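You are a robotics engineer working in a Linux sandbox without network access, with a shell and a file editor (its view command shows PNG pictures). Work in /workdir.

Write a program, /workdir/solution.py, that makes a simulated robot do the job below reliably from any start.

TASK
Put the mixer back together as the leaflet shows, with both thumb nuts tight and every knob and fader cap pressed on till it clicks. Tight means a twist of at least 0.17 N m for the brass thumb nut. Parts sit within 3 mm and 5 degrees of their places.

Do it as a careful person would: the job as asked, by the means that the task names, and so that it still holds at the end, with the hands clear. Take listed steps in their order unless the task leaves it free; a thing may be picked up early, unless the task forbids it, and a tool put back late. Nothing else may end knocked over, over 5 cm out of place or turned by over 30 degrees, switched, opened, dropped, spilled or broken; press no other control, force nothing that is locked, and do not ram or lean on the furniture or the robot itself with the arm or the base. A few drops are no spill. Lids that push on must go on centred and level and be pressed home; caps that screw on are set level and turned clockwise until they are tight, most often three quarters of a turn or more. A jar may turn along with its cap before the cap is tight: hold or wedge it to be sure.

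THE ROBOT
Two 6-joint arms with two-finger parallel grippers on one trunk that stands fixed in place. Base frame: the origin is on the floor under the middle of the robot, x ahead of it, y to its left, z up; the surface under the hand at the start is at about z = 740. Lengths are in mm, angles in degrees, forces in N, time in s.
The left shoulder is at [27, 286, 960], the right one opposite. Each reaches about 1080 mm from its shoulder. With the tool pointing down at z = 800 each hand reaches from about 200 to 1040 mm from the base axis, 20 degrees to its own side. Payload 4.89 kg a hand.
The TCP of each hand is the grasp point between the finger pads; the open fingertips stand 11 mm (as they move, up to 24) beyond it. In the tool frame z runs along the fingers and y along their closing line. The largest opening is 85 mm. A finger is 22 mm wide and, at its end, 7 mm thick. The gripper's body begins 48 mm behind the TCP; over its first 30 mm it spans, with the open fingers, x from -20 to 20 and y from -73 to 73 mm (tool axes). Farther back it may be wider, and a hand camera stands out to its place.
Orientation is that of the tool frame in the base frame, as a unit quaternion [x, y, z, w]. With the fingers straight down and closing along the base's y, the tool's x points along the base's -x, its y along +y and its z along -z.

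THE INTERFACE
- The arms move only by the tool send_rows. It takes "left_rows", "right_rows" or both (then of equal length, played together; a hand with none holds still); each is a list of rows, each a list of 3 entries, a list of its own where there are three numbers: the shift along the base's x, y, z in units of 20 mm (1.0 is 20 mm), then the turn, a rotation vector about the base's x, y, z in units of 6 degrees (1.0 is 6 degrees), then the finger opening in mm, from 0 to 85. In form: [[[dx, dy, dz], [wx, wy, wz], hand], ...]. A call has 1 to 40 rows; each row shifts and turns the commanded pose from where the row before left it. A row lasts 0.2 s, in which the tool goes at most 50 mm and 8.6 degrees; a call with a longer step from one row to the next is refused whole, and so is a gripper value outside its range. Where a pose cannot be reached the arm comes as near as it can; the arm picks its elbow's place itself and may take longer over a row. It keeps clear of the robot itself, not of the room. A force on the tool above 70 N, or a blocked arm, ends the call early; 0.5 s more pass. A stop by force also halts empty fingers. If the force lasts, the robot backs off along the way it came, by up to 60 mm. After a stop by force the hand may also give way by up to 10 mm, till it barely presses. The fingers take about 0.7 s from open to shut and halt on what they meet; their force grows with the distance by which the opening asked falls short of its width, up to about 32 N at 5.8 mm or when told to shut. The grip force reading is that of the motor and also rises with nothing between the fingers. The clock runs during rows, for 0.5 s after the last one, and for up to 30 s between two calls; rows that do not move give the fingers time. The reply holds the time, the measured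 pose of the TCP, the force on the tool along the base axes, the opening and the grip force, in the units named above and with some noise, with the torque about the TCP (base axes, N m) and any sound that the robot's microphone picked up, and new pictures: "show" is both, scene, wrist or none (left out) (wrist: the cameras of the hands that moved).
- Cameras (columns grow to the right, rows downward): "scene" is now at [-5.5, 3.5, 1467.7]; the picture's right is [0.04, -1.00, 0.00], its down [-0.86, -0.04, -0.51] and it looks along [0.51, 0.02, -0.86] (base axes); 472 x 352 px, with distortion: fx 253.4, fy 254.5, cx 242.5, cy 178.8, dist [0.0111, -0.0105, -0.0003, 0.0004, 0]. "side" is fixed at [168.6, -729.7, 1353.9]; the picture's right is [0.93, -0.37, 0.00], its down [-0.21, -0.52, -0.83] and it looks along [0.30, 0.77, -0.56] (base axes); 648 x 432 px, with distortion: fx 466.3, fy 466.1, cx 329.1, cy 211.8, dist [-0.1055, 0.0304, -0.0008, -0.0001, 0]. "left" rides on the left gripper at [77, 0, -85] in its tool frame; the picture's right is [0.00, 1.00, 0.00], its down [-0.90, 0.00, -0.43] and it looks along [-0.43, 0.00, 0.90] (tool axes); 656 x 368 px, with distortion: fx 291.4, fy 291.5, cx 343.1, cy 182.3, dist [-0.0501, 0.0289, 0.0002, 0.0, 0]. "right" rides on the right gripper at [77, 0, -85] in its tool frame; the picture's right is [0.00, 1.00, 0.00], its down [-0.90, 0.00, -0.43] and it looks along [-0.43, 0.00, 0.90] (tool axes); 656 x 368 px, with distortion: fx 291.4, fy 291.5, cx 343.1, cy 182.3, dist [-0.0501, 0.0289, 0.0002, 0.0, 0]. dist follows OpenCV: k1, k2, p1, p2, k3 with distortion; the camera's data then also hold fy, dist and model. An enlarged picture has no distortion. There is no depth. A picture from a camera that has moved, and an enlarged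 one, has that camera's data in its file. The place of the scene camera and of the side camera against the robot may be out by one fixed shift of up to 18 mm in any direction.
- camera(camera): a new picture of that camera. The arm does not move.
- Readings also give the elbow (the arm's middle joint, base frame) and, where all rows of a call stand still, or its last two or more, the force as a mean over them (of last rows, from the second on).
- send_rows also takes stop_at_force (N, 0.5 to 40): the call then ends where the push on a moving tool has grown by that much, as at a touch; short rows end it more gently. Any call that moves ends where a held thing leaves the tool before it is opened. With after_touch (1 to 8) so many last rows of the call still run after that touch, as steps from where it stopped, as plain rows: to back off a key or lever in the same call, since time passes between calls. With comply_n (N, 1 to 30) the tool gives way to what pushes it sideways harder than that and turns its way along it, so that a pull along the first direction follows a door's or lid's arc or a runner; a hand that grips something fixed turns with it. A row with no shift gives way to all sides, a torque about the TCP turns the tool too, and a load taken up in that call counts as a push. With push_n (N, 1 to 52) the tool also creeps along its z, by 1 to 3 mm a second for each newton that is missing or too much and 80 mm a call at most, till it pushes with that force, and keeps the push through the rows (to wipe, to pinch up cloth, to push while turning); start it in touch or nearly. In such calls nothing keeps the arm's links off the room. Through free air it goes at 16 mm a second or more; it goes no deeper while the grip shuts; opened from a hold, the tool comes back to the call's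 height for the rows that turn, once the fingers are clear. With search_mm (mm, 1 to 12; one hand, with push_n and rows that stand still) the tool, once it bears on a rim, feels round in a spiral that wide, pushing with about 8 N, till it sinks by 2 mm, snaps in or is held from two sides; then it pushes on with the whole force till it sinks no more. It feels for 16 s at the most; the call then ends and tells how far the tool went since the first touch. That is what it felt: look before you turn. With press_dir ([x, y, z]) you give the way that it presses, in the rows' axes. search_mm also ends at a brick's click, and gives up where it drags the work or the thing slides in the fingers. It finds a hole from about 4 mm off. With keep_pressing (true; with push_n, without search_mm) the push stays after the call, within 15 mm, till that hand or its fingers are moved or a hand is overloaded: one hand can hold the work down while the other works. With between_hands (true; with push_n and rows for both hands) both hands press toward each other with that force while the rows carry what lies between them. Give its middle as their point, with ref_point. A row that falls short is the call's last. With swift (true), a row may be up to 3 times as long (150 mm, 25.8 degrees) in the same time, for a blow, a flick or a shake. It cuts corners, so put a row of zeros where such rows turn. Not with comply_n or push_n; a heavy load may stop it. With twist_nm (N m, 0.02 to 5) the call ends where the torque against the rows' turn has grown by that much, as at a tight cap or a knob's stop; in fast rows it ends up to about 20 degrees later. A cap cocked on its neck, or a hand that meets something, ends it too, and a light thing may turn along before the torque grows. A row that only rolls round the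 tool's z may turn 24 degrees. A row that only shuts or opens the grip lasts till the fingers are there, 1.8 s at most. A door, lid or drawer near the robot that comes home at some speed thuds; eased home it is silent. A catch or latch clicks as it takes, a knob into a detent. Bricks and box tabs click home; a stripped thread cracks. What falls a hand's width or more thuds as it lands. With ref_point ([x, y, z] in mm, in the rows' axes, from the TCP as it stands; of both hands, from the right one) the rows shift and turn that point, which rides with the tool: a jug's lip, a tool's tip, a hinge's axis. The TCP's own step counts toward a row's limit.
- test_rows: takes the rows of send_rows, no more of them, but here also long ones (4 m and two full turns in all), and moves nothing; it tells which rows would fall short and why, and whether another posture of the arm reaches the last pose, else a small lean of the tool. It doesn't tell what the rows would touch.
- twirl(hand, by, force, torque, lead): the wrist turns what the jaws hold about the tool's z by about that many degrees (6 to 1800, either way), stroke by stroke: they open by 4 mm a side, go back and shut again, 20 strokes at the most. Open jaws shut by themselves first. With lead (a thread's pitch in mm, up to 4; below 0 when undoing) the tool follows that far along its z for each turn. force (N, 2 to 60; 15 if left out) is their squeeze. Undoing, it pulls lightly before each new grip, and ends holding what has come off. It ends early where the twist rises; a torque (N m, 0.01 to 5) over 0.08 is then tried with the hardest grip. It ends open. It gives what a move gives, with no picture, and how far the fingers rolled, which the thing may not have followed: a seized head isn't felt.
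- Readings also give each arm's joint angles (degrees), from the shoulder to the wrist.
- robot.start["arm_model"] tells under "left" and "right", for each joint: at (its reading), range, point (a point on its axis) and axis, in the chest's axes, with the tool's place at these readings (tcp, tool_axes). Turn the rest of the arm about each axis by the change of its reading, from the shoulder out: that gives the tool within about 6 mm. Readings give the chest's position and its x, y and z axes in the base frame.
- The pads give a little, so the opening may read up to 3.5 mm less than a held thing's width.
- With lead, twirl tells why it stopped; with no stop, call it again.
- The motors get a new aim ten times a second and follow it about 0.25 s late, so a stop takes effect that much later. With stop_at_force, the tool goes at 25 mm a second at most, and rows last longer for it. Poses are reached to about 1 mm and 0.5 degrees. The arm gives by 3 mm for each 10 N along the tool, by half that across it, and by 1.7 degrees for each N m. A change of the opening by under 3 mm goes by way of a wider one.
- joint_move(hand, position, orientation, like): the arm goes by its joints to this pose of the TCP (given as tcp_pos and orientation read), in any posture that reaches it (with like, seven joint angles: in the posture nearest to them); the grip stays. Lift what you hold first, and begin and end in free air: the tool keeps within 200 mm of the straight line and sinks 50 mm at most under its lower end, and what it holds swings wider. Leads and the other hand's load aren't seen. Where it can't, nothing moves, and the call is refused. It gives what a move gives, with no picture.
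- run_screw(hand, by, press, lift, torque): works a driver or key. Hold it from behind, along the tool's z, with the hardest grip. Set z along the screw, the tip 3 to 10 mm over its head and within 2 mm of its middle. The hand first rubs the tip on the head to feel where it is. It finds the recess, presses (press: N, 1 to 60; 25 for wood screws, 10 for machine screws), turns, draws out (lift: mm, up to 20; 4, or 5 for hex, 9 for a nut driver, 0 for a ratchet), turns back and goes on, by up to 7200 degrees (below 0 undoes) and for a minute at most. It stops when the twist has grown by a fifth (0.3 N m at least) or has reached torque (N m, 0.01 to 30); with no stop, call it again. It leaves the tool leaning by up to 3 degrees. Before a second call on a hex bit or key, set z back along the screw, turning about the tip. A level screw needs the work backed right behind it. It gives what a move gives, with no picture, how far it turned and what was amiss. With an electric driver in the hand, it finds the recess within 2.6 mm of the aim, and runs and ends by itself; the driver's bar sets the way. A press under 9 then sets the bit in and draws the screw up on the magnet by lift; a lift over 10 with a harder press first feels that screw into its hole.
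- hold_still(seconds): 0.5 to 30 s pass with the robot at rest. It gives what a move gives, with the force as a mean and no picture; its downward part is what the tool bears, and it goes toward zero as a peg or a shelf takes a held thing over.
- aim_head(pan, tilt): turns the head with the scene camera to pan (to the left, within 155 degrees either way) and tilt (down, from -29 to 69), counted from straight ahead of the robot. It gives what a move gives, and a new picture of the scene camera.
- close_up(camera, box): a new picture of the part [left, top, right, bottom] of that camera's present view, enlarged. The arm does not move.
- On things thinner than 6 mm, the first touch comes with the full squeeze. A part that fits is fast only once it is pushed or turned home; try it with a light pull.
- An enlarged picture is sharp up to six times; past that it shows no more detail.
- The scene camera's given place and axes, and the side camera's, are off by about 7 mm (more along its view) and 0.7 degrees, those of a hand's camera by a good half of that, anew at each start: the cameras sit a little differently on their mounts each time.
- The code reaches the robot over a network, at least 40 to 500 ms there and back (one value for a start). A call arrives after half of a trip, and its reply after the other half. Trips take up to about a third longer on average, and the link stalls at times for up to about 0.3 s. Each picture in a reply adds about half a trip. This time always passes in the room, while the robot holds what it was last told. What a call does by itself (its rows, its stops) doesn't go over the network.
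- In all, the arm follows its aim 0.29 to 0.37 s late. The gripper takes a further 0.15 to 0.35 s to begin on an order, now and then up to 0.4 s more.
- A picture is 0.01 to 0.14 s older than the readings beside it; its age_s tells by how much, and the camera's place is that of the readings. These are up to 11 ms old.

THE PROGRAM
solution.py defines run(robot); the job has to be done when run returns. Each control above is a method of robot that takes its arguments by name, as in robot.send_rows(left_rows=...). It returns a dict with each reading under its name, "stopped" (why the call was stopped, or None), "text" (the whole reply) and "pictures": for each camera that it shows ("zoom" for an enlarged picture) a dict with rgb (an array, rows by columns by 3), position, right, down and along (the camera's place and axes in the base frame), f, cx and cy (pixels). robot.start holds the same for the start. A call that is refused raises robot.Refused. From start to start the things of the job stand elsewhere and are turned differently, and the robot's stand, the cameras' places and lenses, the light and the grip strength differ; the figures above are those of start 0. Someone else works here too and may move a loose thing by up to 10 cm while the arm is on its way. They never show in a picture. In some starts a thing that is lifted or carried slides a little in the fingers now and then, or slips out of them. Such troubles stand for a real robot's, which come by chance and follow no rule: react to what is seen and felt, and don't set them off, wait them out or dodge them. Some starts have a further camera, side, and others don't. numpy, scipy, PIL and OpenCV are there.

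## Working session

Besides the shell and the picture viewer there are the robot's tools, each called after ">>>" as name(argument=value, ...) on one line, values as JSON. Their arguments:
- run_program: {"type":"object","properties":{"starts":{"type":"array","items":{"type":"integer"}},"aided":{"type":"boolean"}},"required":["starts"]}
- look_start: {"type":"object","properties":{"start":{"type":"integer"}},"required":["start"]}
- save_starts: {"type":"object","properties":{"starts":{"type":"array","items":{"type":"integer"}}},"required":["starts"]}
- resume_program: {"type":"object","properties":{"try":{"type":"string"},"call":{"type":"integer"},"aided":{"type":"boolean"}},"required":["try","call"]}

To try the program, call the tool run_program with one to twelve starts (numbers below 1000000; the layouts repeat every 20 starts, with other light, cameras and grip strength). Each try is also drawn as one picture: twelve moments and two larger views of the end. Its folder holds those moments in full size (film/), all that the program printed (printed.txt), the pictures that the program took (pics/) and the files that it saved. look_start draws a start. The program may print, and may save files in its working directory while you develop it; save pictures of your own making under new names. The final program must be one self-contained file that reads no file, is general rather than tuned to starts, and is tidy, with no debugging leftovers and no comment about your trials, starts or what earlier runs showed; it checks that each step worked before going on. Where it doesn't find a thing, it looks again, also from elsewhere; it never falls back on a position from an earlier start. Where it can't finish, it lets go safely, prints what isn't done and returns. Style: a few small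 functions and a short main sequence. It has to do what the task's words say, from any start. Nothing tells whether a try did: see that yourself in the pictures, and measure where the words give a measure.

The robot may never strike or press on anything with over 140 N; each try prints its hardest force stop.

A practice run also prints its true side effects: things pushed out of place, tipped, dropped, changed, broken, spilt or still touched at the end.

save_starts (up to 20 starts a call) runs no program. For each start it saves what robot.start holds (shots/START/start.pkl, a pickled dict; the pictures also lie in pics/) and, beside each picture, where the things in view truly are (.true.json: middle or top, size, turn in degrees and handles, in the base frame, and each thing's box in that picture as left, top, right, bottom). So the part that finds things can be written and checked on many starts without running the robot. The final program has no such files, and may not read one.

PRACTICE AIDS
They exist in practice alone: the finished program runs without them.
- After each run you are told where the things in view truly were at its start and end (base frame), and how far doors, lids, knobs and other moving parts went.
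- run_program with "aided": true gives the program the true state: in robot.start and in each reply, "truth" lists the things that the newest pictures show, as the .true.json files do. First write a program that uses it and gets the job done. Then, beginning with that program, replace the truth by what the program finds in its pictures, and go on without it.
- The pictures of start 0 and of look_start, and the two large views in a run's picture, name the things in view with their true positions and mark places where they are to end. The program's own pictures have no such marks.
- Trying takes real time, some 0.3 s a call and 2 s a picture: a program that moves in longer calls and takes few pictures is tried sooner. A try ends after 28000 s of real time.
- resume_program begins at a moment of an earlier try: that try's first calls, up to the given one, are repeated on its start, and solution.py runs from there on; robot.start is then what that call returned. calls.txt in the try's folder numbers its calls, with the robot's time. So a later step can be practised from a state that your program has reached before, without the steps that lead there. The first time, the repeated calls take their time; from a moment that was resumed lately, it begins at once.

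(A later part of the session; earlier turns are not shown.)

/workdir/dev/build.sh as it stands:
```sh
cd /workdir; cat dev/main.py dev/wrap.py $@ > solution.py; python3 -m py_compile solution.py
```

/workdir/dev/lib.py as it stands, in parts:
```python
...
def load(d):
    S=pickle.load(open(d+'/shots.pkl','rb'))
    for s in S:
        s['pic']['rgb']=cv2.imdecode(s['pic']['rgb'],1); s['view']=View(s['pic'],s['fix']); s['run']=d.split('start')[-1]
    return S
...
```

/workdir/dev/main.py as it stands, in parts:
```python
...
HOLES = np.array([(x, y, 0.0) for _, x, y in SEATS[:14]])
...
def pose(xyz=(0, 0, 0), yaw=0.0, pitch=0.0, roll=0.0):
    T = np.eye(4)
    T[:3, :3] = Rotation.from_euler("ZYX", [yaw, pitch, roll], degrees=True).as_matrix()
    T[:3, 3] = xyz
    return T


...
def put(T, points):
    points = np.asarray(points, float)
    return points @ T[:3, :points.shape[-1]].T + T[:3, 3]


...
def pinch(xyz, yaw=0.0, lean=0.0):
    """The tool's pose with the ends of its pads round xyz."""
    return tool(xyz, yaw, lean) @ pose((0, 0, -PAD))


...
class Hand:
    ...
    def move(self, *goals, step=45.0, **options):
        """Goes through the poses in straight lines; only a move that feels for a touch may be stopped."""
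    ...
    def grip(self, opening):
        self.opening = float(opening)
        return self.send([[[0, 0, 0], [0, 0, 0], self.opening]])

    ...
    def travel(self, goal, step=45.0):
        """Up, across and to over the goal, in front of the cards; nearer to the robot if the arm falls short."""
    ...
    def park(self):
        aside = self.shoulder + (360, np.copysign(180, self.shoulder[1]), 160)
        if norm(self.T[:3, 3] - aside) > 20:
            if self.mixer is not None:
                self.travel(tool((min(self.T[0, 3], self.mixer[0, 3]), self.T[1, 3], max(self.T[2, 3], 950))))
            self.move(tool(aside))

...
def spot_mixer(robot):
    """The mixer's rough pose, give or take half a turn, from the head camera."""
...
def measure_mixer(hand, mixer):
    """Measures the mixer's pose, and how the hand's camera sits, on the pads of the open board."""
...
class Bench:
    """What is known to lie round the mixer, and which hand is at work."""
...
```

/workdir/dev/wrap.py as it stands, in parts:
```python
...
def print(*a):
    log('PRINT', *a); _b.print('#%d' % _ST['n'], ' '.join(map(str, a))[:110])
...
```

>>> run_program(starts=[56,57,58,59,60,61,62,63,64,65,66,67])

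```text
start 56: the program ran to its end; ended at 934 s after 373 calls; force stops 0; side effects: none; picture: runs/023_start56/film.png
truly, at the start (base frame, mm): open mixer middle [525.0, 110.0, 770.0], turned -90.0 degrees; mixer faceplate middle [495.0, 344.0, 751.0], turned -94.0 degrees; brass thumb nut middle [647.0, -262.0, 747.0], turned -2.0 degrees; brass thumb nut middle [595.0, -49.0, 747.0], turned -167.0 degrees; red mixer knob middle [359.0, 170.0, 749.0], turned -166.0 degrees; red mixer knob middle [503.0, -22.0, 749.0], turned -46.0 degrees; red mixer knob middle [425.0, -53.0, 749.0], turned -41.0 degrees; red mixer knob middle [355.0, -144.0, 749.0], turned -125.0 degrees; blue mixer knob middle [330.0, 98.0, 749.0], turned 76.0 degrees; blue mixer knob middle [408.0, -209.0, 749.0], turned 156.0 degrees; blue mixer knob middle [426.0, -156.0, 749.0], turned -1.0 degrees; blue mixer knob middle [677.0, -25.0, 749.0], turned -167.0 degrees; green mixer knob middle [568.0, -143.0, 749.0], turned 177.0 degrees; green mixer knob middle [690.0, -143.0, 749.0], turned 2.0 degrees; green mixer knob middle [424.0, -99.0, 749.0], turned 2.0 degrees; green mixer knob middle [345.0, -97.0, 749.0], turned 42.0 degrees
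truly, at the end (base frame, mm): open mixer middle [525.0, 109.0, 770.0], turned -90.0 degrees; mixer faceplate middle [524.0, 108.0, 795.0], turned -90.0 degrees; brass thumb nut middle [634.0, 108.0, 794.0], turned -27.0 degrees; brass thumb nut middle [413.0, 110.0, 794.0], turned 152.0 degrees; red mixer knob middle [600.0, 52.0, 797.0], turned -92.0 degrees; red mixer knob middle [600.0, 90.0, 797.0], turned -91.0 degrees; red mixer knob middle [600.0, 128.0, 797.0], turned -91.0 degrees; red mixer knob middle [600.0, 166.0, 797.0], turned -89.0 degrees; blue mixer knob middle [567.0, 52.0, 797.0], turned -90.0 degrees; blue mixer knob middle [567.0, 90.0, 797.0], turned -91.0 degrees; blue mixer knob middle [567.0, 128.0, 797.0], turned -90.0 degrees; blue mixer knob middle [567.0, 166.0, 797.0], turned -91.0 degrees; green mixer knob middle [534.0, 90.0, 797.0], turned -90.0 degrees; green mixer knob middle [534.0, 166.0, 797.0], turned -88.0 degrees; green mixer knob middle [534.0, 128.0, 797.0], turned -89.0 degrees; green mixer knob middle [534.0, 52.0, 797.0], turned -90.0 degrees
#373 The mixer is together.

start 57: the program ran to its end; ended at 953 s after 355 calls; force stops 0; side effects: none; picture: runs/023_start57/film.png
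truly, at the start (base frame, mm): open mixer middle [475.0, 60.0, 770.0], turned -90.0 degrees; mixer faceplate middle [449.0, 273.0, 751.0], turned -86.0 degrees; brass thumb nut middle [286.0, -24.0, 747.0], turned 169.0 degrees; brass thumb nut middle [599.0, -289.0, 747.0], turned -37.0 degrees; red mixer knob middle [634.0, -144.0, 749.0], turned 7.0 degrees; red mixer knob middle [333.0, -209.0, 749.0], turned -39.0 degrees; red mixer knob middle [464.0, -190.0, 749.0], turned -5.0 degrees; red mixer knob middle [410.0, -127.0, 749.0], turned 156.0 degrees; blue mixer knob middle [590.0, -126.0, 749.0], turned 69.0 degrees; blue mixer knob middle [306.0, -129.0, 749.0], turned -65.0 degrees; blue mixer knob middle [307.0, 26.0, 749.0], turned -174.0 degrees; blue mixer knob middle [641.0, -269.0, 749.0], turned 159.0 degrees; green mixer knob middle [555.0, -268.0, 749.0], turned 77.0 degrees; green mixer knob middle [649.0, -211.0, 749.0], turned 165.0 degrees; green mixer knob middle [425.0, -67.0, 749.0], turned 7.0 degrees; green mixer knob middle [457.0, -131.0, 749.0], turned 121.0 degrees
truly, at the end (base frame, mm): open mixer middle [475.0, 60.0, 770.0], turned -90.0 degrees; mixer faceplate middle [474.0, 59.0, 795.0], turned -90.0 degrees; brass thumb nut middle [363.0, 60.0, 794.0], turned 136.0 degrees; brass thumb nut middle [584.0, 60.0, 794.0], turned -72.0 degrees; red mixer knob middle [550.0, 41.0, 797.0], turned -90.0 degrees; red mixer knob middle [550.0, 117.0, 797.0], turned -91.0 degrees; red mixer knob middle [550.0, 79.0, 797.0], turned -89.0 degrees; red mixer knob middle [550.0, 3.0, 797.0], turned -89.0 degrees; blue mixer knob middle [517.0, 3.0, 797.0], turned -90.0 degrees; blue mixer knob middle [517.0, 117.0, 797.0], turned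 -91.0 degrees; blue mixer knob middle [517.0, 41.0, 797.0], turned -91.0 degrees; blue mixer knob middle [517.0, 79.0, 797.0], turned -90.0 degrees; green mixer knob middle [484.0, 41.0, 797.0], turned -89.0 degrees; green mixer knob middle [484.0, 117.0, 797.0], turned -91.0 degrees; green mixer knob middle [484.0, 79.0, 797.0], turned -90.0 degrees; green mixer knob middle [484.0, 3.0, 797.0], turned -91.0 degrees
#355 The mixer is together.

start 58: the program ran to its end; ended at 1350 s after 525 calls; force stops 0; side effects: none; picture: runs/023_start58/film.png
truly, at the start (base frame, mm): open mixer middle [475.0, 10.0, 770.0], turned -90.0 degrees; mixer faceplate middle [414.0, 222.0, 751.0], turned 83.0 degrees; brass thumb nut middle [544.0, -372.0, 747.0], turned -54.0 degrees; brass thumb nut middle [609.0, -370.0, 747.0], turned -57.0 degrees; red mixer knob middle [305.0, -154.0, 749.0], turned 88.0 degrees; red mixer knob middle [301.0, -308.0, 749.0], turned 142.0 degrees; red mixer knob middle [299.0, 67.0, 749.0], turned 2.0 degrees; red mixer knob middle [459.0, -173.0, 749.0], turned 135.0 degrees; blue mixer knob middle [487.0, -237.0, 749.0], turned 18.0 degrees; blue mixer knob middle [306.0, -62.0, 749.0], turned 178.0 degrees; blue mixer knob middle [648.0, -298.0, 749.0], turned 15.0 degrees; blue mixer knob middle [331.0, -190.0, 749.0], turned 132.0 degrees; green mixer knob middle [431.0, -224.0, 749.0], turned -144.0 degrees; green mixer knob middle [643.0, -148.0, 749.0], turned 8.0 degrees; green mixer knob middle [638.0, 15.0, 749.0], turned 130.0 degrees; green mixer knob middle [460.0, -293.0, 749.0], turned 18.0 degrees
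truly, at the end (base frame, mm): open mixer middle [475.0, 9.0, 770.0], turned -90.0 degrees; mixer faceplate middle [475.0, 8.0, 795.0], turned -90.0 degrees; brass thumb nut middle [363.0, 10.0, 794.0], turned -74.0 degrees; brass thumb nut middle [584.0, 8.0, 794.0], turned 131.0 degrees; red mixer knob middle [550.0, -10.0, 797.0], turned -90.0 degrees; red mixer knob middle [549.0, -48.0, 797.0], turned -90.0 degrees; red mixer knob middle [550.0, 66.0, 797.0], turned -89.0 degrees; red mixer knob middle [550.0, 28.0, 797.0], turned -90.0 degrees; blue mixer knob middle [517.0, 28.0, 797.0], turned -89.0 degrees; blue mixer knob middle [516.0, -48.0, 797.0], turned -92.0 degrees; blue mixer knob middle [517.0, 66.0, 797.0], turned -88.0 degrees; blue mixer knob middle [517.0, -10.0, 797.0], turned -90.0 degrees; green mixer knob middle [484.0, 66.0, 797.0], turned -90.0 degrees; green mixer knob middle [484.0, 28.0, 797.0], turned -88.0 degrees; green mixer knob middle [483.0, -48.0, 797.0], turned -92.0 degrees; green mixer knob middle [484.0, -10.0, 797.0], turned -88.0 degrees
#76 The brass thumb nut at (0, -110.5): it has slipped out of the fingers
#371 The green knob at (57, 10.5): it has slid in the fingers
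#525 The mixer is together.

start 59: the program ran to its end; ended at 1154 s after 430 calls; force stops 0; side effects: none; picture: runs/023_start59/film.png
truly, at the start (base frame, mm): open mixer middle [409.0, 53.0, 770.0], turned -86.0 degrees; mixer faceplate middle [388.0, 294.0, 751.0], turned -85.0 degrees; brass thumb nut middle [565.0, -87.0, 747.0], turned -143.0 degrees; brass thumb nut middle [409.0, -163.0, 747.0], turned -180.0 degrees; red mixer knob middle [324.0, -193.0, 749.0], turned 90.0 degrees; red mixer knob middle [286.0, -171.0, 749.0], turned -147.0 degrees; red mixer knob middle [219.0, -145.0, 749.0], turned 170.0 degrees; red mixer knob middle [642.0, -239.0, 749.0], turned -47.0 degrees; blue mixer knob middle [282.0, -86.0, 749.0], turned 171.0 degrees; blue mixer knob middle [522.0, -128.0, 749.0], turned 102.0 degrees; blue mixer knob middle [570.0, -194.0, 749.0], turned 74.0 degrees; blue mixer knob middle [514.0, -178.0, 749.0], turned 6.0 degrees; green mixer knob middle [460.0, -157.0, 749.0], turned -89.0 degrees; green mixer knob middle [358.0, -88.0, 749.0], turned 95.0 degrees; green mixer knob middle [557.0, -240.0, 749.0], turned -104.0 degrees; green mixer knob middle [411.0, -97.0, 749.0], turned -141.0 degrees
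truly, at the end (base frame, mm): open mixer middle [408.0, 52.0, 770.0], turned -86.0 degrees; mixer faceplate middle [408.0, 51.0, 795.0], turned -86.0 degrees; brass thumb nut middle [517.0, 59.0, 794.0], turned -160.0 degrees; brass thumb nut middle [296.0, 45.0, 794.0], turned 156.0 degrees; red mixer knob middle [487.0, 0.0, 797.0], turned -87.0 degrees; red mixer knob middle [482.0, 76.0, 797.0], turned -85.0 degrees; red mixer knob middle [484.0, 38.0, 797.0], turned -86.0 degrees; red mixer knob middle [479.0, 114.0, 797.0], turned -86.0 degrees; blue mixer knob middle [449.0, 74.0, 797.0], turned -85.0 degrees; blue mixer knob middle [454.0, -2.0, 797.0], turned -86.0 degrees; blue mixer knob middle [451.0, 36.0, 797.0], turned -86.0 degrees; blue mixer knob middle [446.0, 112.0, 797.0], turned -85.0 degrees; green mixer knob middle [414.0, 109.0, 797.0], turned -86.0 degrees; green mixer knob middle [421.0, -4.0, 797.0], turned -87.0 degrees; green mixer knob middle [416.0, 71.0, 797.0], turned -85.0 degrees; green mixer knob middle [418.0, 34.0, 797.0], turned -85.0 degrees
#279 The green knob at (57, 10.5): it has slid in the fingers
#302 The green knob at (57, 10.5): it has slid in the fingers
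#430 The mixer is together.

start 60: the program ran to its end; ended at 1173 s after 475 calls; force stops 0; side effects: none; picture: runs/023_start60/film.png
truly, at the start (base frame, mm): open mixer middle [424.0, 18.0, 770.0], turned 179.0 degrees; mixer faceplate middle [450.0, 265.0, 751.0], turned -85.0 degrees; brass thumb nut middle [677.0, -229.0, 747.0], turned -30.0 degrees; brass thumb nut middle [561.0, -244.0, 747.0], turned -92.0 degrees; red mixer knob middle [267.0, 102.0, 749.0], turned -161.0 degrees; red mixer knob middle [303.0, -179.0, 749.0], turned -179.0 degrees; red mixer knob middle [222.0, -153.0, 749.0], turned 157.0 degrees; red mixer knob middle [359.0, -147.0, 749.0], turned -145.0 degrees; blue mixer knob middle [625.0, -146.0, 749.0], turned 62.0 degrees; blue mixer knob middle [217.0, -263.0, 749.0], turned 10.0 degrees; blue mixer knob middle [583.0, -36.0, 749.0], turned -50.0 degrees; blue mixer knob middle [424.0, -159.0, 749.0], turned 38.0 degrees; green mixer knob middle [281.0, -92.0, 749.0], turned 104.0 degrees; green mixer knob middle [559.0, -204.0, 749.0], turned -134.0 degrees; green mixer knob middle [488.0, -145.0, 749.0], turned 84.0 degrees; green mixer knob middle [496.0, -180.0, 749.0], turned 11.0 degrees
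truly, at the end (base frame, mm): open mixer middle [423.0, 18.0, 770.0], turned 179.0 degrees; mixer faceplate middle [422.0, 18.0, 795.0], turned 179.0 degrees; brass thumb nut middle [425.0, 130.0, 794.0], turned -63.0 degrees; brass thumb nut middle [421.0, -91.0, 794.0], turned -74.0 degrees; red mixer knob middle [403.0, -57.0, 797.0], turned 179.0 degrees; red mixer knob middle [479.0, -58.0, 797.0], turned 178.0 degrees; red mixer knob middle [441.0, -58.0, 797.0], turned -180.0 degrees; red mixer knob middle [365.0, -56.0, 797.0], turned 178.0 degrees; blue mixer knob middle [479.0, -25.0, 797.0], turned 180.0 degrees; blue mixer knob middle [365.0, -23.0, 797.0], turned -180.0 degrees; blue mixer knob middle [403.0, -24.0, 797.0], turned 180.0 degrees; blue mixer knob middle [441.0, -25.0, 797.0], turned 179.0 degrees; green mixer knob middle [480.0, 8.0, 797.0], turned -178.0 degrees; green mixer knob middle [442.0, 8.0, 797.0], turned 180.0 degrees; green mixer knob middle [404.0, 9.0, 797.0], turned -179.0 degrees; green mixer knob middle [366.0, 10.0, 797.0], turned 179.0 degrees
#39 The faceplate: the fingers missed the meter bridge
#475 The mixer is together.

start 61: the program ran to its end; ended at 1193 s after 465 calls; force stops 0; side effects: none; picture: runs/023_start61/film.png
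truly, at the start (base frame, mm): open mixer middle [475.0, 160.0, 770.0], turned -90.0 degrees; mixer faceplate middle [440.0, 387.0, 751.0], turned -89.0 degrees; brass thumb nut middle [543.0, -203.0, 747.0], turned 125.0 degrees; brass thumb nut middle [386.0, -29.0, 747.0], turned -71.0 degrees; red mixer knob middle [431.0, -5.0, 749.0], turned -133.0 degrees; red mixer knob middle [525.0, -61.0, 749.0], turned 16.0 degrees; red mixer knob middle [409.0, -97.0, 749.0], turned 3.0 degrees; red mixer knob middle [596.0, 13.0, 749.0], turned -102.0 degrees; blue mixer knob middle [271.0, 192.0, 749.0], turned 20.0 degrees; blue mixer knob middle [594.0, -24.0, 749.0], turned 103.0 degrees; blue mixer knob middle [570.0, -112.0, 749.0], turned -117.0 degrees; blue mixer knob middle [311.0, 147.0, 749.0], turned -119.0 degrees; green mixer knob middle [642.0, 111.0, 749.0], turned 155.0 degrees; green mixer knob middle [471.0, -74.0, 749.0], turned 6.0 degrees; green mixer knob middle [490.0, -135.0, 749.0], turned -54.0 degrees; green mixer knob middle [311.0, -149.0, 749.0], turned -126.0 degrees
truly, at the end (base frame, mm): open mixer middle [475.0, 159.0, 770.0], turned -90.0 degrees; mixer faceplate middle [475.0, 159.0, 795.0], turned -90.0 degrees; brass thumb nut middle [584.0, 159.0, 794.0], turned 94.0 degrees; brass thumb nut middle [363.0, 160.0, 794.0], turned -106.0 degrees; red mixer knob middle [550.0, 216.0, 797.0], turned -91.0 degrees; red mixer knob middle [550.0, 140.0, 797.0], turned -90.0 degrees; red mixer knob middle [550.0, 178.0, 797.0], turned -91.0 degrees; red mixer knob middle [550.0, 102.0, 797.0], turned -89.0 degrees; blue mixer knob middle [517.0, 102.0, 797.0], turned -88.0 degrees; blue mixer knob middle [517.0, 178.0, 797.0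], turned -89.0 degrees; blue mixer knob middle [517.0, 216.0, 797.0], turned -90.0 degrees; blue mixer knob middle [517.0, 140.0, 797.0], turned -91.0 degrees; green mixer knob middle [484.0, 102.0, 797.0], turned -90.0 degrees; green mixer knob middle [484.0, 140.0, 797.0], turned -91.0 degrees; green mixer knob middle [484.0, 216.0, 797.0], turned -92.0 degrees; green mixer knob middle [484.0, 178.0, 797.0], turned -88.0 degrees
#206 The blue knob at (57, 43.5): it has slid in the fingers
#307 The white fader cap at (-57, -65): the fingers did not close on it
#465 The mixer is together.

start 62: the program ran to its end; ended at 1451 s after 480 calls; force stops 0; side effects: none; picture: runs/023_start62/film.png
truly, at the start (base frame, mm): open mixer middle [410.0, 14.0, 770.0], turned -88.0 degrees; mixer faceplate middle [404.0, 254.0, 751.0], turned -94.0 degrees; brass thumb nut middle [431.0, -220.0, 747.0], turned 146.0 degrees; brass thumb nut middle [651.0, -190.0, 747.0], turned 99.0 degrees; red mixer knob middle [535.0, -202.0, 749.0], turned -113.0 degrees; red mixer knob middle [601.0, -294.0, 749.0], turned 106.0 degrees; red mixer knob middle [444.0, -281.0, 749.0], turned 70.0 degrees; red mixer knob middle [283.0, -121.0, 749.0], turned 99.0 degrees; blue mixer knob middle [247.0, -29.0, 749.0], turned 121.0 degrees; blue mixer knob middle [268.0, -242.0, 749.0], turned 65.0 degrees; blue mixer knob middle [572.0, -67.0, 749.0], turned -178.0 degrees; blue mixer knob middle [278.0, -191.0, 749.0], turned 12.0 degrees; green mixer knob middle [472.0, -168.0, 749.0], turned -29.0 degrees; green mixer knob middle [391.0, -146.0, 749.0], turned -71.0 degrees; green mixer knob middle [378.0, -201.0, 749.0], turned 136.0 degrees; green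 mixer knob middle [602.0, -166.0, 749.0], turned 77.0 degrees
truly, at the end (base frame, mm): open mixer middle [409.0, 14.0, 770.0], turned -88.0 degrees; mixer faceplate middle [410.0, 13.0, 795.0], turned -88.0 degrees; brass thumb nut middle [297.0, 9.0, 794.0], turned 105.0 degrees; brass thumb nut middle [518.0, 19.0, 794.0], turned 33.0 degrees; red mixer knob middle [482.0, 74.0, 797.0], turned -87.0 degrees; red mixer knob middle [485.0, -2.0, 797.0], turned -88.0 degrees; red mixer knob middle [483.0, 36.0, 797.0], turned -87.0 degrees; red mixer knob middle [487.0, -40.0, 797.0], turned -89.0 degrees; blue mixer knob middle [452.0, -3.0, 797.0], turned -87.0 degrees; blue mixer knob middle [454.0, -41.0, 797.0], turned -86.0 degrees; blue mixer knob middle [450.0, 35.0, 797.0], turned -88.0 degrees; blue mixer knob middle [449.0, 73.0, 797.0], turned -86.0 degrees; green mixer knob middle [418.0, 33.0, 797.0], turned -88.0 degrees; green mixer knob middle [416.0, 71.0, 797.0], turned -89.0 degrees; green mixer knob middle [419.0, -5.0, 797.0], turned -86.0 degrees; green mixer knob middle [421.0, -43.0, 797.0], turned -87.0 degrees
#134 The red knob at (19, 76.5): it has slipped out of the fingers
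#480 The mixer is together.

start 63: the program ran to its end; ended at 4076 s after 1794 calls; force stops 0; side effects: none; picture: runs/023_start63/film.png
truly, at the start (base frame, mm): open mixer middle [832.0, 117.0, 770.0], turned -92.0 degrees; mixer faceplate middle [792.0, 356.0, 751.0], turned -91.0 degrees; brass thumb nut middle [1056.0, -133.0, 747.0], turned -82.0 degrees; brass thumb nut middle [880.0, -58.0, 747.0], turned 81.0 degrees; red mixer knob middle [781.0, -105.0, 749.0], turned -154.0 degrees; red mixer knob middle [903.0, -16.0, 749.0], turned -158.0 degrees; red mixer knob middle [682.0, -65.0, 749.0], turned -179.0 degrees; red mixer knob middle [801.0, -67.0, 749.0], turned -167.0 degrees; blue mixer knob middle [741.0, -163.0, 749.0], turned -28.0 degrees; blue mixer knob middle [932.0, -201.0, 749.0], turned -62.0 degrees; blue mixer knob middle [1017.0, -203.0, 749.0], turned 167.0 degrees; blue mixer knob middle [889.0, -186.0, 749.0], turned 175.0 degrees; green mixer knob middle [736.0, -25.0, 749.0], turned 102.0 degrees; green mixer knob middle [946.0, -158.0, 749.0], turned 97.0 degrees; green mixer knob middle [810.0, -144.0, 749.0], turned -176.0 degrees; green mixer knob middle [942.0, -15.0, 749.0], turned -126.0 degrees
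truly, at the end (base frame, mm): open mixer middle [794.0, 119.0, 770.0], turned -92.0 degrees; mixer faceplate middle [794.0, 119.0, 795.0], turned -92.0 degrees; brass thumb nut middle [962.0, -111.0, 747.0], turned -89.0 degrees; brass thumb nut middle [682.0, 122.0, 794.0], turned 49.0 degrees; red mixer knob middle [871.0, 173.0, 797.0], turned -91.0 degrees; red mixer knob middle [867.0, 59.0, 797.0], turned -92.0 degrees; red mixer knob middle [868.0, 97.0, 797.0], turned -91.0 degrees; red mixer knob middle [869.0, 135.0, 797.0], turned -92.0 degrees; blue mixer knob middle [838.0, 174.0, 797.0], turned -93.0 degrees; blue mixer knob middle [835.0, 98.0, 797.0], turned -93.0 degrees; blue mixer knob middle [834.0, 60.0, 797.0], turned -92.0 degrees; blue mixer knob middle [836.0, 136.0, 797.0], turned -92.0 degrees; green mixer knob middle [805.0, 175.0, 797.0], turned -92.0 degrees; green mixer knob middle [802.0, 99.0, 797.0], turned -91.0 degrees; green mixer knob middle [803.0, 137.0, 797.0], turned -92.0 degrees; green mixer knob middle [801.0, 61.0, 797.0], turned -91.0 degrees
#151 The brass thumb nut at (0, 110.5): the fingers do not get round it
#441 The brass thumb nut at (0, 110.5): it does not go on
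#446 The red knob at (-57, 76.5): the fingers do not get round it
#1143 The brass thumb nut at (0, 110.5): the fingers did not close on it
#1370 The brass thumb nut at (0, 110.5): it does not go on
#1750 The brass thumb nut at (0, 110.5): it does not go on
#1794 Not done: brass thumb nut at (0, 110.5)

start 64: the program ran to its end; ended at 1034 s after 378 calls; force stops 0; side effects: none; picture: runs/023_start64/film.png
truly, at the start (base frame, mm): open mixer middle [425.0, 110.0, 770.0], turned -90.0 degrees; mixer faceplate middle [410.0, 331.0, 751.0], turned 95.0 degrees; brass thumb nut middle [412.0, -109.0, 747.0], turned -96.0 degrees; brass thumb nut middle [547.0, -121.0, 747.0], turned 100.0 degrees; red mixer knob middle [370.0, -101.0, 749.0], turned -95.0 degrees; red mixer knob middle [593.0, -185.0, 749.0], turned -81.0 degrees; red mixer knob middle [255.0, 176.0, 749.0], turned -81.0 degrees; red mixer knob middle [318.0, -155.0, 749.0], turned 31.0 degrees; blue mixer knob middle [384.0, -61.0, 749.0], turned 176.0 degrees; blue mixer knob middle [508.0, -79.0, 749.0], turned 2.0 degrees; blue mixer knob middle [438.0, -183.0, 749.0], turned 23.0 degrees; blue mixer knob middle [226.0, 33.0, 749.0], turned -84.0 degrees; green mixer knob middle [537.0, -39.0, 749.0], turned 18.0 degrees; green mixer knob middle [462.0, -61.0, 749.0], turned 40.0 degrees; green mixer knob middle [275.0, -80.0, 749.0], turned 128.0 degrees; green mixer knob middle [588.0, -81.0, 749.0], turned 27.0 degrees
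truly, at the end (base frame, mm): open mixer middle [425.0, 109.0, 770.0], turned -90.0 degrees; mixer faceplate middle [425.0, 109.0, 795.0], turned -90.0 degrees; brass thumb nut middle [313.0, 109.0, 794.0], turned -109.0 degrees; brass thumb nut middle [534.0, 109.0, 794.0], turned 80.0 degrees; red mixer knob middle [500.0, 128.0, 797.0], turned -88.0 degrees; red mixer knob middle [500.0, 166.0, 797.0], turned -90.0 degrees; red mixer knob middle [500.0, 52.0, 797.0], turned -90.0 degrees; red mixer knob middle [500.0, 90.0, 797.0], turned -90.0 degrees; blue mixer knob middle [467.0, 166.0, 797.0], turned -89.0 degrees; blue mixer knob middle [467.0, 128.0, 797.0], turned -91.0 degrees; blue mixer knob middle [467.0, 90.0, 797.0], turned -91.0 degrees; blue mixer knob middle [467.0, 52.0, 797.0], turned -90.0 degrees; green mixer knob middle [434.0, 166.0, 797.0], turned -90.0 degrees; green mixer knob middle [434.0, 90.0, 797.0], turned -91.0 degrees; green mixer knob middle [434.0, 52.0, 797.0], turned -90.0 degrees; green mixer knob middle [434.0, 128.0, 797.0], turned -90.0 degrees
#160 The blue knob at (-57, 43.5): the fingers did not close on it
#378 The mixer is together.

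start 65: the program ran to its end; ended at 1401 s after 524 calls; force stops 0; side effects: none; picture: runs/023_start65/film.png
truly, at the start (base frame, mm): open mixer middle [484.0, 136.0, 770.0], turned -90.0 degrees; mixer faceplate middle [460.0, 354.0, 751.0], turned -94.0 degrees; brass thumb nut middle [699.0, -115.0, 747.0], turned 51.0 degrees; brass thumb nut middle [699.0, -51.0, 747.0], turned -116.0 degrees; red mixer knob middle [331.0, -18.0, 749.0], turned 130.0 degrees; red mixer knob middle [473.0, -39.0, 749.0], turned 58.0 degrees; red mixer knob middle [334.0, -132.0, 749.0], turned 105.0 degrees; red mixer knob middle [478.0, -2.0, 749.0], turned 176.0 degrees; blue mixer knob middle [298.0, 71.0, 749.0], turned -23.0 degrees; blue mixer knob middle [281.0, -16.0, 749.0], turned -40.0 degrees; blue mixer knob middle [489.0, -88.0, 749.0], turned -25.0 degrees; blue mixer knob middle [580.0, -28.0, 749.0], turned 148.0 degrees; green mixer knob middle [546.0, -170.0, 749.0], turned -11.0 degrees; green mixer knob middle [280.0, 125.0, 749.0], turned 7.0 degrees; green mixer knob middle [418.0, -6.0, 749.0], turned 161.0 degrees; green mixer knob middle [579.0, -112.0, 749.0], turned -65.0 degrees
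truly, at the end (base frame, mm): open mixer middle [484.0, 135.0, 770.0], turned -90.0 degrees; mixer faceplate middle [484.0, 135.0, 795.0], turned -90.0 degrees; brass thumb nut middle [593.0, 135.0, 794.0], turned 16.0 degrees; brass thumb nut middle [372.0, 136.0, 794.0], turned -151.0 degrees; red mixer knob middle [559.0, 116.0, 797.0], turned -90.0 degrees; red mixer knob middle [559.0, 154.0, 797.0], turned -92.0 degrees; red mixer knob middle [559.0, 78.0, 797.0], turned -91.0 degrees; red mixer knob middle [559.0, 192.0, 797.0], turned -90.0 degrees; blue mixer knob middle [526.0, 116.0, 797.0], turned -89.0 degrees; blue mixer knob middle [526.0, 192.0, 797.0], turned -90.0 degrees; blue mixer knob middle [526.0, 154.0, 797.0], turned -91.0 degrees; blue mixer knob middle [526.0, 78.0, 797.0], turned -91.0 degrees; green mixer knob middle [493.0, 154.0, 797.0], turned -90.0 degrees; green mixer knob middle [493.0, 78.0, 797.0], turned -90.0 degrees; green mixer knob middle [493.0, 116.0, 797.0], turned -90.0 degrees; green mixer knob middle [493.0, 192.0, 797.0], turned -91.0 degrees
#122 The red knob at (-19, 76.5): it has slipped out of the fingers
#416 The white fader cap at (57, -68.8): it has slipped out of the fingers
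#524 The mixer is together.

start 66: the program ran to its end; ended at 1129 s after 381 calls; force stops 0; side effects: none; picture: runs/023_start66/film.png
truly, at the start (base frame, mm): open mixer middle [422.0, 117.0, 770.0], turned -92.0 degrees; mixer faceplate middle [452.0, 352.0, 751.0], turned -94.0 degrees; brass thumb nut middle [515.0, -77.0, 747.0], turned -64.0 degrees; brass thumb nut middle [299.0, -48.0, 747.0], turned -162.0 degrees; red mixer knob middle [566.0, -91.0, 749.0], turned -114.0 degrees; red mixer knob middle [467.0, -126.0, 749.0], turned 51.0 degrees; red mixer knob middle [344.0, -180.0, 749.0], turned 119.0 degrees; red mixer knob middle [259.0, -96.0, 749.0], turned -145.0 degrees; blue mixer knob middle [514.0, -124.0, 749.0], turned -172.0 degrees; blue mixer knob middle [442.0, -82.0, 749.0], turned 113.0 degrees; blue mixer knob middle [462.0, -205.0, 749.0], turned -12.0 degrees; blue mixer knob middle [421.0, -22.0, 749.0], turned -44.0 degrees; green mixer knob middle [260.0, 23.0, 749.0], turned -165.0 degrees; green mixer knob middle [379.0, -55.0, 749.0], turned 21.0 degrees; green mixer knob middle [521.0, -180.0, 749.0], turned -100.0 degrees; green mixer knob middle [588.0, -139.0, 749.0], turned 108.0 degrees
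truly, at the end (base frame, mm): open mixer middle [422.0, 117.0, 770.0], turned -92.0 degrees; mixer faceplate middle [422.0, 117.0, 795.0], turned -92.0 degrees; brass thumb nut middle [531.0, 113.0, 794.0], turned -97.0 degrees; brass thumb nut middle [310.0, 121.0, 794.0], turned 164.0 degrees; red mixer knob middle [499.0, 171.0, 797.0], turned -90.0 degrees; red mixer knob middle [495.0, 57.0, 797.0], turned -93.0 degrees; red mixer knob middle [496.0, 95.0, 797.0], turned -93.0 degrees; red mixer knob middle [497.0, 133.0, 797.0], turned -92.0 degrees; blue mixer knob middle [466.0, 172.0, 797.0], turned -93.0 degrees; blue mixer knob middle [462.0, 58.0, 797.0], turned -92.0 degrees; blue mixer knob middle [465.0, 134.0, 797.0], turned -93.0 degrees; blue mixer knob middle [463.0, 96.0, 797.0], turned -93.0 degrees; green mixer knob middle [430.0, 97.0, 797.0], turned -92.0 degrees; green mixer knob middle [432.0, 135.0, 797.0], turned -92.0 degrees; green mixer knob middle [433.0, 173.0, 797.0], turned -91.0 degrees; green mixer knob middle [429.0, 59.0, 797.0], turned -91.0 degrees
#381 The mixer is together.

start 67: the program ran to its end; ended at 1413 s after 527 calls; force stops 0; side effects: none; picture: runs/023_start67/film.png
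truly, at the start (base frame, mm): open mixer middle [475.0, 160.0, 770.0], turned -90.0 degrees; mixer faceplate middle [402.0, 374.0, 751.0], turned 95.0 degrees; brass thumb nut middle [481.0, -85.0, 747.0], turned 72.0 degrees; brass thumb nut middle [376.0, -55.0, 747.0], turned -8.0 degrees; red mixer knob middle [569.0, 5.0, 749.0], turned -55.0 degrees; red mixer knob middle [626.0, -27.0, 749.0], turned -153.0 degrees; red mixer knob middle [487.0, -127.0, 749.0], turned 126.0 degrees; red mixer knob middle [318.0, -29.0, 749.0], turned 7.0 degrees; blue mixer knob middle [620.0, -155.0, 749.0], turned 73.0 degrees; blue mixer knob middle [381.0, -8.0, 749.0], turned -80.0 degrees; blue mixer knob middle [522.0, -200.0, 749.0], turned -108.0 degrees; blue mixer knob middle [584.0, -61.0, 749.0], turned 37.0 degrees; green mixer knob middle [578.0, -128.0, 749.0], turned 121.0 degrees; green mixer knob middle [487.0, 30.0, 749.0], turned 59.0 degrees; green mixer knob middle [482.0, -23.0, 749.0], turned -173.0 degrees; green mixer knob middle [312.0, 63.0, 749.0], turned 13.0 degrees
truly, at the end (base frame, mm): open mixer middle [474.0, 160.0, 770.0], turned -90.0 degrees; mixer faceplate middle [474.0, 159.0, 795.0], turned -90.0 degrees; brass thumb nut middle [583.0, 160.0, 794.0], turned -74.0 degrees; brass thumb nut middle [362.0, 160.0, 794.0], turned -41.0 degrees; red mixer knob middle [549.0, 217.0, 797.0], turned -92.0 degrees; red mixer knob middle [549.0, 179.0, 797.0], turned -89.0 degrees; red mixer knob middle [549.0, 103.0, 797.0], turned -90.0 degrees; red mixer knob middle [549.0, 141.0, 797.0], turned -91.0 degrees; blue mixer knob middle [516.0, 103.0, 797.0], turned -91.0 degrees; blue mixer knob middle [516.0, 217.0, 797.0], turned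 -91.0 degrees; blue mixer knob middle [516.0, 179.0, 797.0], turned -89.0 degrees; blue mixer knob middle [516.0, 141.0, 797.0], turned -90.0 degrees; green mixer knob middle [483.0, 141.0, 797.0], turned -90.0 degrees; green mixer knob middle [483.0, 103.0, 797.0], turned -90.0 degrees; green mixer knob middle [483.0, 217.0, 797.0], turned -91.0 degrees; green mixer knob middle [483.0, 179.0, 797.0], turned -90.0 degrees
#180 The blue knob at (-19, 43.5): the fingers do not get round it
#316 The orange fader cap at (-19, -72.7): it has slipped out of the fingers
#527 The mixer is together.
```

```bash
cd /workdir; cat dev/ev.py; python3 dev/ev.py 023_start63:125-260 | cut -c1-230 | head -70
```

```text
import sys,re
for a in sys.argv[1:]:
    d,_,rg=a.partition(':'); lo,hi=map(int,rg.split('-')) if rg else (0,99999); print('==',d)
    for l in open('runs/%s/log.txt'%d):
        p=l.split(None,2)
        if len(p)<3 or not p[0].isdigit() or not lo<=int(p[0])<=hi: continue
        t=re.sub(r'\s+',' ',p[2]).replace('[ ','[').replace(' ]',']'); t=re.sub(r'(\d)\.\d?(?=[ \]])(?=.*(tool|None|$))',r'\1',t) if 0 else t
        if t.startswith('plan'): t=re.sub(r'goal \[.*','SEAT',t)[11:].replace(' goal None','')
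        elif t.startswith(('PRINT','INJECT','match_part','take','free_spot')): t=t[:75]
        elif 'stop_at_force\': 8' in t and 'force on' in t: t='  stop '+t[t.index('} [')+2:][:22]
        else: continue
        print(p[0],t)
== 023_start63
127 match_part [1057.9 -133.6 739.6][0. 0. 0.] 
127 right brass at [1057.9 -133.6 739.6][0. 0. 0.] tool [0. -35. 0.] w24/36 room 8.0 
132 take None w 24.1 held [4.1 0. 32.2][-0.3 35.2 -0.6] 
132 free_spot [1059.1 -134.4 739.6][0. 0. 0.] 
148 match_part [1061.5 -135.2 739.6][24. 0. 0.] 
148 right brass at [1061.5 -135.2 739.6][24. 0. 0.] tool [-6. -35. 0.] w24/36 room 8.0 
151 PRINT The brass thumb nut at (0, 110.5): the fingers do not get round it 
168 match_part [1061.3 -135.5 739.6][6. 0. 0.] 
168 right brass at [1061.3 -135.5 739.6][6. 0. 0.] tool [21. -35. 0.] w24/36 room 2.9 
173 take None w 25.7 held [11. -0. 28.4][18.1 33.8 10.4] 
173 free_spot [1001.2 -75.2 739.6][6. 0. 0.] 
189 match_part [1001.2 -75.2 739.6][6. 0. 0.] 
189 right brass at [1001.2 -75.2 739.6][6. 0. 0.] tool [6. -35. 0.] w24/36 room 8.0 
194 take None w 23.5 held [3.2 -0. 31.8][-0.3 35.3 0.2] 
194 free_spot [1001.2 -75.2 739.6][6. 0. 0.] 
210 match_part [1001.6 -76. 739.6][18. 0. 0.] 
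210 right brass at [1001.6 -76. 739.6][18. 0. 0.] tool [18. -35. -0.] w24/36 room 8.0 
215 take None w 23.9 held [1.9 0. 32.8][-0.1 34.8 -0.3] 
215 free_spot [1001.2 -75.2 739.6][18. 0. 0.] 
231 match_part [1003.6 -75.6 739.6][6. 0. 0.] 
231 right brass at [1003.6 -75.6 739.6][6. 0. 0.] tool [6. -35. 0.] w24/36 room 8.0 
236 take None w 23.7 held [2.9 -0. 32.6][0.1 35.5 0.1] 
236 free_spot [1001.2 -75.2 739.6][6. 0. 0.] 
252 match_part [1002.4 -75.2 739.6][18. 0. 0.] 
252 right brass at [1002.4 -75.2 739.6][18. 0. 0.] tool [18. -35. -0.] w24/36 room 8.0 
257 take None w 23.6 held [3.9 0. 31.8][-0.2 35.2 -0.2] 
257 free_spot [1001.2 -75.2 739.6][18. 0. 0.] 
```

```bash
cd /workdir; grep -n "measure_mixer\|pull_closer\|spot_mixer" runs/023_start63/log.txt | cut -c1-200; python3 dev/ev.py 023_start63:430-470 | cut -c1-200; python3 dev/ev.py 023_start63:1100-1200 | cut -c1-200 | head -30; python3 - <<'E'
import pickle,numpy as np,glob
s=pickle.load(open(sorted(glob.glob('shots/*/start.pkl'))[0],'rb'))
m=s['arm_model']['left']
for k,v in m.items(): print(k,v)
E
```

```text
1:   3    5.8 spot_mixer [824.4 119.3 787. ][88.3  0.   0. ] 
2:  15   31.2 measure_mixer None left [832.2 116.2 785.8][-92.   0.  -0.] fix [-3.9 -1.3 -3. ][ 0.2 -0.1  0.4]
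3:  17   41.4     ['pull_closer', 'move'] {'stop_at_force': 10} [721.4, 119.3, 810.5] F [0.5, 0.0, -0.3] w 20.0  
4:  32   73.0 measure_mixer None left [794.1 117.9 787. ][-91.9   0.   -0. ] fix [-4.2 -1.2 -4.3][-0.1 -0.   0.3]
5:  47  110.7 measure_mixer None right [792.2 117.8 786.6][-91.5  -0.    0. ] fix [ 4.2 -3.8  1.8][-0.2  0.3  0. ]
== 023_start63
441 match_part [1001.6 -74.8 739.6][18. 0. 0.] 
441 PRINT The brass thumb nut at (0, 110.5): it does not go on 
441 left red at [780.2 -106.1 739.6][-153.6 0. 0.] tool [-27.6 -0. 0.] w17/29 room 8.0 SEAT
446 PRINT The red knob at (-57, 76.5): the fingers do not get round it 
465 match_part [780. -106.3 739.6][-150. 0. 0.] 
465 left red at [780. -106.3 739.6][-150. 0. 0.] tool [-12. 0. 0.] w17/29 room 8.0 SEAT
== 023_start63
1101 take None w 23.5 held [3.2 -0. 32.7][-18.3 33.8 -10.1] 
1101 free_spot [1001.2 -75.2 739.6][18. 0. 0.] 
1117 match_part [1001.6 -76.8 739.6][6. 0. 0.] 
1117 right brass at [1001.6 -76.8 739.6][6. 0. 0.] tool [-9. -35. 0.] w24/36 room 8.0 
1122 take None w 24.0 held [2.4 -0. 32.1][-17.9 33.8 -10.2] 
1122 free_spot [1001.2 -75.2 739.6][6. 0. 0.] 
1138 match_part [1001.2 -76.4 739.6][24. 0. 0.] 
1138 right brass at [1001.2 -76.4 739.6][24. 0. 0.] tool [9. -35. -0.] w24/36 room 8.0 
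1143 PRINT The brass thumb nut at (0, 110.5): the fingers did not close on it 
1160 match_part [1017.8 -74.2 739.6][18. 0. 0.] 
1160 right brass at [1017.8 -74.2 739.6][18. 0. 0.] tool [18. -35. -0.] w24/36 room 8.0 
1165 take None w 23.9 held [1.1 0. 33.6][0.4 35.1 0.1] 
1165 free_spot [961.6 -110.6 739.6][18. 0. 0.] 
1181 match_part [962. -111. 739.6][24. 0. 0.] 
1181 right brass at [962. -111. 739.6][24. 0. 0.] tool [9. -20. 0.] w24/36 room 8.0 
1186 take None w 24.9 held [-1.6 0. 32.6][-15.9 19. -5.4] 
1186 free_spot [961.6 -110.6 739.6][24. 0. 0.] 
at [13.87, 4.63, 0.0, 92.52, 97.17, 89.99, 13.88]
range [[-170.0, 170.0], [-95.0, 112.0], [0.0, 0.0], [2.0, 164.0], [-66.0, 273.0], [-170.0, 170.0], [-175.0, 175.0]]
point [[60.0, 420.0, 0.0], [26.9, 286.0, 0.0], [26.9, 286.0, 0.0], [91.6, 405.0, 423.6], [469.2, 311.8, 374.8], [438.8, 188.5, 374.8], [535.9, 164.5, 274.9]]
axis [[0.0, 0.0, -1.0], [0.2397, 0.9708, 0.0], [0.0, 0.0, 0.0], [0.2397, 0.9708, 0.0], [-0.2397, -0.9708, 0.0], [0.9708, -0.2397, 0.0003], [-0.0002, 0.0003, 1.0]]
slides [False, False, False, False, False, False, False]
tcp [535.9, 164.4, 132.8]
tool_axes [[-1.0, -0.0002, -0.0002], [-0.0002, 1.0, -0.0003], [0.0002, -0.0003, -1.0]]
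```

```bash
cd /workdir; python3 - <<'E'
import glob,re,json,os
for d in sorted(glob.glob('shots/*'),key=lambda s:int(s.split('/')[1])):
    out={}
    for f in glob.glob(d+'/pics/*.true.json'):
        for t in json.load(open(f)) if isinstance(json.load(open(f)),list) else json.load(open(f)).get('things',[]):
            if t.get('name','').startswith('open mixer'): out=t
    print(d, {k:out.get(k) for k in ('middle','turn','turned','turn_deg') if k in out})
E
grep -h "measure_mixer None left" runs/0[12]*/log.txt | awk '{print $6,$7,$8}' | sort | uniq | tail -12
```

```text
shots/0 {}
shots/1 {}
shots/2 {}
shots/3 {}
shots/4 {}
shots/5 {}
shots/6 {}
shots/7 {}
shots/8 {}
shots/9 {}
shots/10 {}
shots/11 {}
shots/12 {}
shots/13 {}
shots/14 {}
shots/15 {}
shots/16 {}
shots/17 {}
shots/18 {}
shots/19 {}
[550.3 99.1 786.4][-89.4
[550.3 99.2 787.2][-88.7
[552.4 98.7 786.8][-89.
[789.8 118.2 787.3][-91.9
[789.9 118.4 787.1][-91.6
[793. 120.3 786.5][-92.2
[794.1 117.9 787.
[829.1 116.9 786.2][-92.5
[829.1 116.9 787.5][-92.
[829.2 116.9 787.1][-92.2
[830.5 118.4 785.7][-92.1
[832.2 116.2 785.8][-92.
```

```bash
cd /workdir; ls shots/3 shots/3/pics; head -c 700 shots/3/pics/*scene.true.json; echo; for d in runs/*start3 runs/*start23 runs/*start43; do echo $d; grep -h "measure_mixer None left" $d/log.txt | head -3| cut -c1-80; done
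```

```text
shots/3:
pics
start.pkl

shots/3/pics:
000_left.json
000_left.png
000_left.true.json
000_right.json
000_right.png
000_right.true.json
000_scene.json
000_scene.png
000_scene.true.json
000_side.json
000_side.png
000_side.true.json
{"time_s": 0.0, "things": [{"name": "open mixer", "centre": [832.0, 117.0, 770.0], "size": [192.0, 260.0, 60.0], "yaw": -92.0, "tilt": 0, "foot_top_z": [740.0, 800.0], "box": [244, 181, 291, 227]}, {"name": "mixer faceplate", "centre": [792.0, 356.0, 751.0], "size": [170.0, 256.0, 23.0], "yaw": -91.0, "tilt": 0, "foot_top_z": [740.0, 763.0], "box": [199, 184, 246, 221]}, {"name": "brass thumb nut", "centre": [1056.0, -133.0, 747.0], "size": [24.0, 24.0, 14.0], "yaw": -82.0, "tilt": 0, "foot_top_z": [740.0, 754.0]}, {"name": "brass thumb nut", "centre": [880.0, -58.0, 747.0], "size": [24.0, 24.0, 14.0], "yaw": 81.0, "tilt": 0, "foot_top_z": [740.0, 754.0]}, {"name": "red mixer knob", "centre"
runs/002_start3
runs/006_start3
runs/014_start23
  15   26.5 measure_mixer None left [830.5 118.4 785.7][-92.1  -0.   -0. ] fix [
  32   57.8 measure_mixer None left [793.  120.3 786.5][-92.2   0.    0. ] fix [
runs/015_start43
  15   24.6 measure_mixer None left [829.1 116.9 786.2][-92.5  -0.   -0. ] fix [
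runs/017_start43
  15   25.0 measure_mixer None left [829.1 116.9 787.5][-92.  -0.  -0.] fix [-2.
  32   59.6 measure_mixer None left [789.8 118.2 787.3][-91.9  -0.   -0. ] fix [
runs/019_start43
runs/020_start43
runs/021_start43
  15   24.5 measure_mixer None left [829.2 116.9 787.1][-92.2  -0.   -0. ] fix [
  32   58.4 measure_mixer None left [789.9 118.4 787.1][-91.6  -0.   -0. ] fix [grep: runs/002_start3/log.txt: No such file or directory
grep: runs/006_start3/log.txt: No such file or directory
```

```bash
cd /workdir; cat dev/res.py; cat > dev/_p.py <<'E'
def experiment(robot):
    bench = Bench(robot); left=bench.left
    left.park(); bench.right.park()
    measure_mixer(left, spot_mixer(left.robot))
    hand=left
    around = pinch(min(put(hand.mixer, HOLES[:2]), key=itemgetter(0)) + (0, 0, 10), 90)
    hand.opening = 20.0
    hand.travel(around)
    hand.move(around, stop_at_force=10)
    hand.grip(0)
    r=hand.move(pose((-100, 0, 0)) @ hand.T, step=4)
    print(r['text'][:600])
    hand.grip(20)
    hand.park()
E
sh dev/build.sh dev/_p.py
```

```text
# usage: res.py RUN CALL body.py -> builds solution.py with a restore(robot) that gives a Bench as of that call
import sys,pickle,subprocess
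S=pickle.load(open('runs/%s/shots.pkl'%sys.argv[1],'rb')); n=int(sys.argv[2]); st={}
for s in S:
    if s['n']<=n+3 and s['mixer'] is not None: st[s['side']]=(s['fix'].tolist(),s['mixer'].tolist())
open('dev/_x.py','w').write('''
_STATE=%r
def restore(robot, grips={}):
    robot.start=dict(robot.start); robot.start['pictures']={s:robot.camera(camera=s)['pictures'][s] for s in ('left','right')}
    robot.start['arm_model']={s:{'point':[[60,y,0]]} for s,y in (('left',420),('right',-420))}
    b=Bench(robot)
    for s,(fix,m) in _STATE.items():
        h=getattr(b,s); h.fix=np.array(fix); h.mixer=np.array(m); h.opening=grips.get(s,h.width)
    return b
'''%st+open(sys.argv[3]).read())
subprocess.run('sh dev/build.sh dev/_x.py',shell=True)
```

>>> run_program(starts=[3], aided=true)

```text
start 3: the program ran to its end; ended at 57 s after 22 calls; force stops 0; side effects: none; picture: runs/024_start3/film.png
truly, at the start (base frame, mm): open mixer middle [832.0, 117.0, 770.0], turned -92.0 degrees; mixer faceplate middle [792.0, 356.0, 751.0], turned -91.0 degrees; brass thumb nut middle [1056.0, -133.0, 747.0], turned -82.0 degrees; brass thumb nut middle [880.0, -58.0, 747.0], turned 81.0 degrees; red mixer knob middle [781.0, -105.0, 749.0], turned -154.0 degrees; red mixer knob middle [903.0, -16.0, 749.0], turned -158.0 degrees; red mixer knob middle [682.0, -65.0, 749.0], turned -179.0 degrees; red mixer knob middle [801.0, -67.0, 749.0], turned -167.0 degrees; blue mixer knob middle [741.0, -163.0, 749.0], turned -28.0 degrees; blue mixer knob middle [932.0, -201.0, 749.0], turned -62.0 degrees; blue mixer knob middle [1017.0, -203.0, 749.0], turned 167.0 degrees; blue mixer knob middle [889.0, -186.0, 749.0], turned 175.0 degrees; green mixer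 knob middle [736.0, -25.0, 749.0], turned 102.0 degrees; green mixer knob middle [946.0, -158.0, 749.0], turned 97.0 degrees; green mixer knob middle [810.0, -144.0, 749.0], turned -176.0 degrees; green mixer knob middle [942.0, -15.0, 749.0], turned -126.0 degrees
truly, at the end (base frame, mm): open mixer middle [738.0, 119.0, 770.0], turned -91.0 degrees; mixer faceplate middle [792.0, 356.0, 751.0], turned -91.0 degrees; brass thumb nut middle [1056.0, -133.0, 747.0], turned -82.0 degrees; brass thumb nut middle [880.0, -58.0, 747.0], turned 81.0 degrees; red mixer knob middle [781.0, -105.0, 749.0], turned -154.0 degrees; red mixer knob middle [903.0, -16.0, 749.0], turned -158.0 degrees; red mixer knob middle [682.0, -65.0, 749.0], turned -179.0 degrees; red mixer knob middle [801.0, -67.0, 749.0], turned -167.0 degrees; blue mixer knob middle [741.0, -163.0, 749.0], turned -28.0 degrees; blue mixer knob middle [932.0, -201.0, 749.0], turned -62.0 degrees; blue mixer knob middle [1017.0, -203.0, 749.0], turned 167.0 degrees; blue mixer knob middle [889.0, -186.0, 749.0], turned 175.0 degrees; green mixer knob middle [736.0, -25.0, 749.0], turned 102.0 degrees; green mixer knob middle [946.0, -158.0, 749.0], turned 97.0 degrees; green mixer knob middle [810.0, -144.0, 749.0], turned -176.0 degrees; green mixer knob middle [942.0, -15.0, 749.0], turned -126.0 degrees
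#19 time_s: 47.6
left_tcp_pos: [625.9, 122.7, 810.5]
left_orientation: [0.709, -0.705, 0.004, -0.001]
left_wrist_f
```

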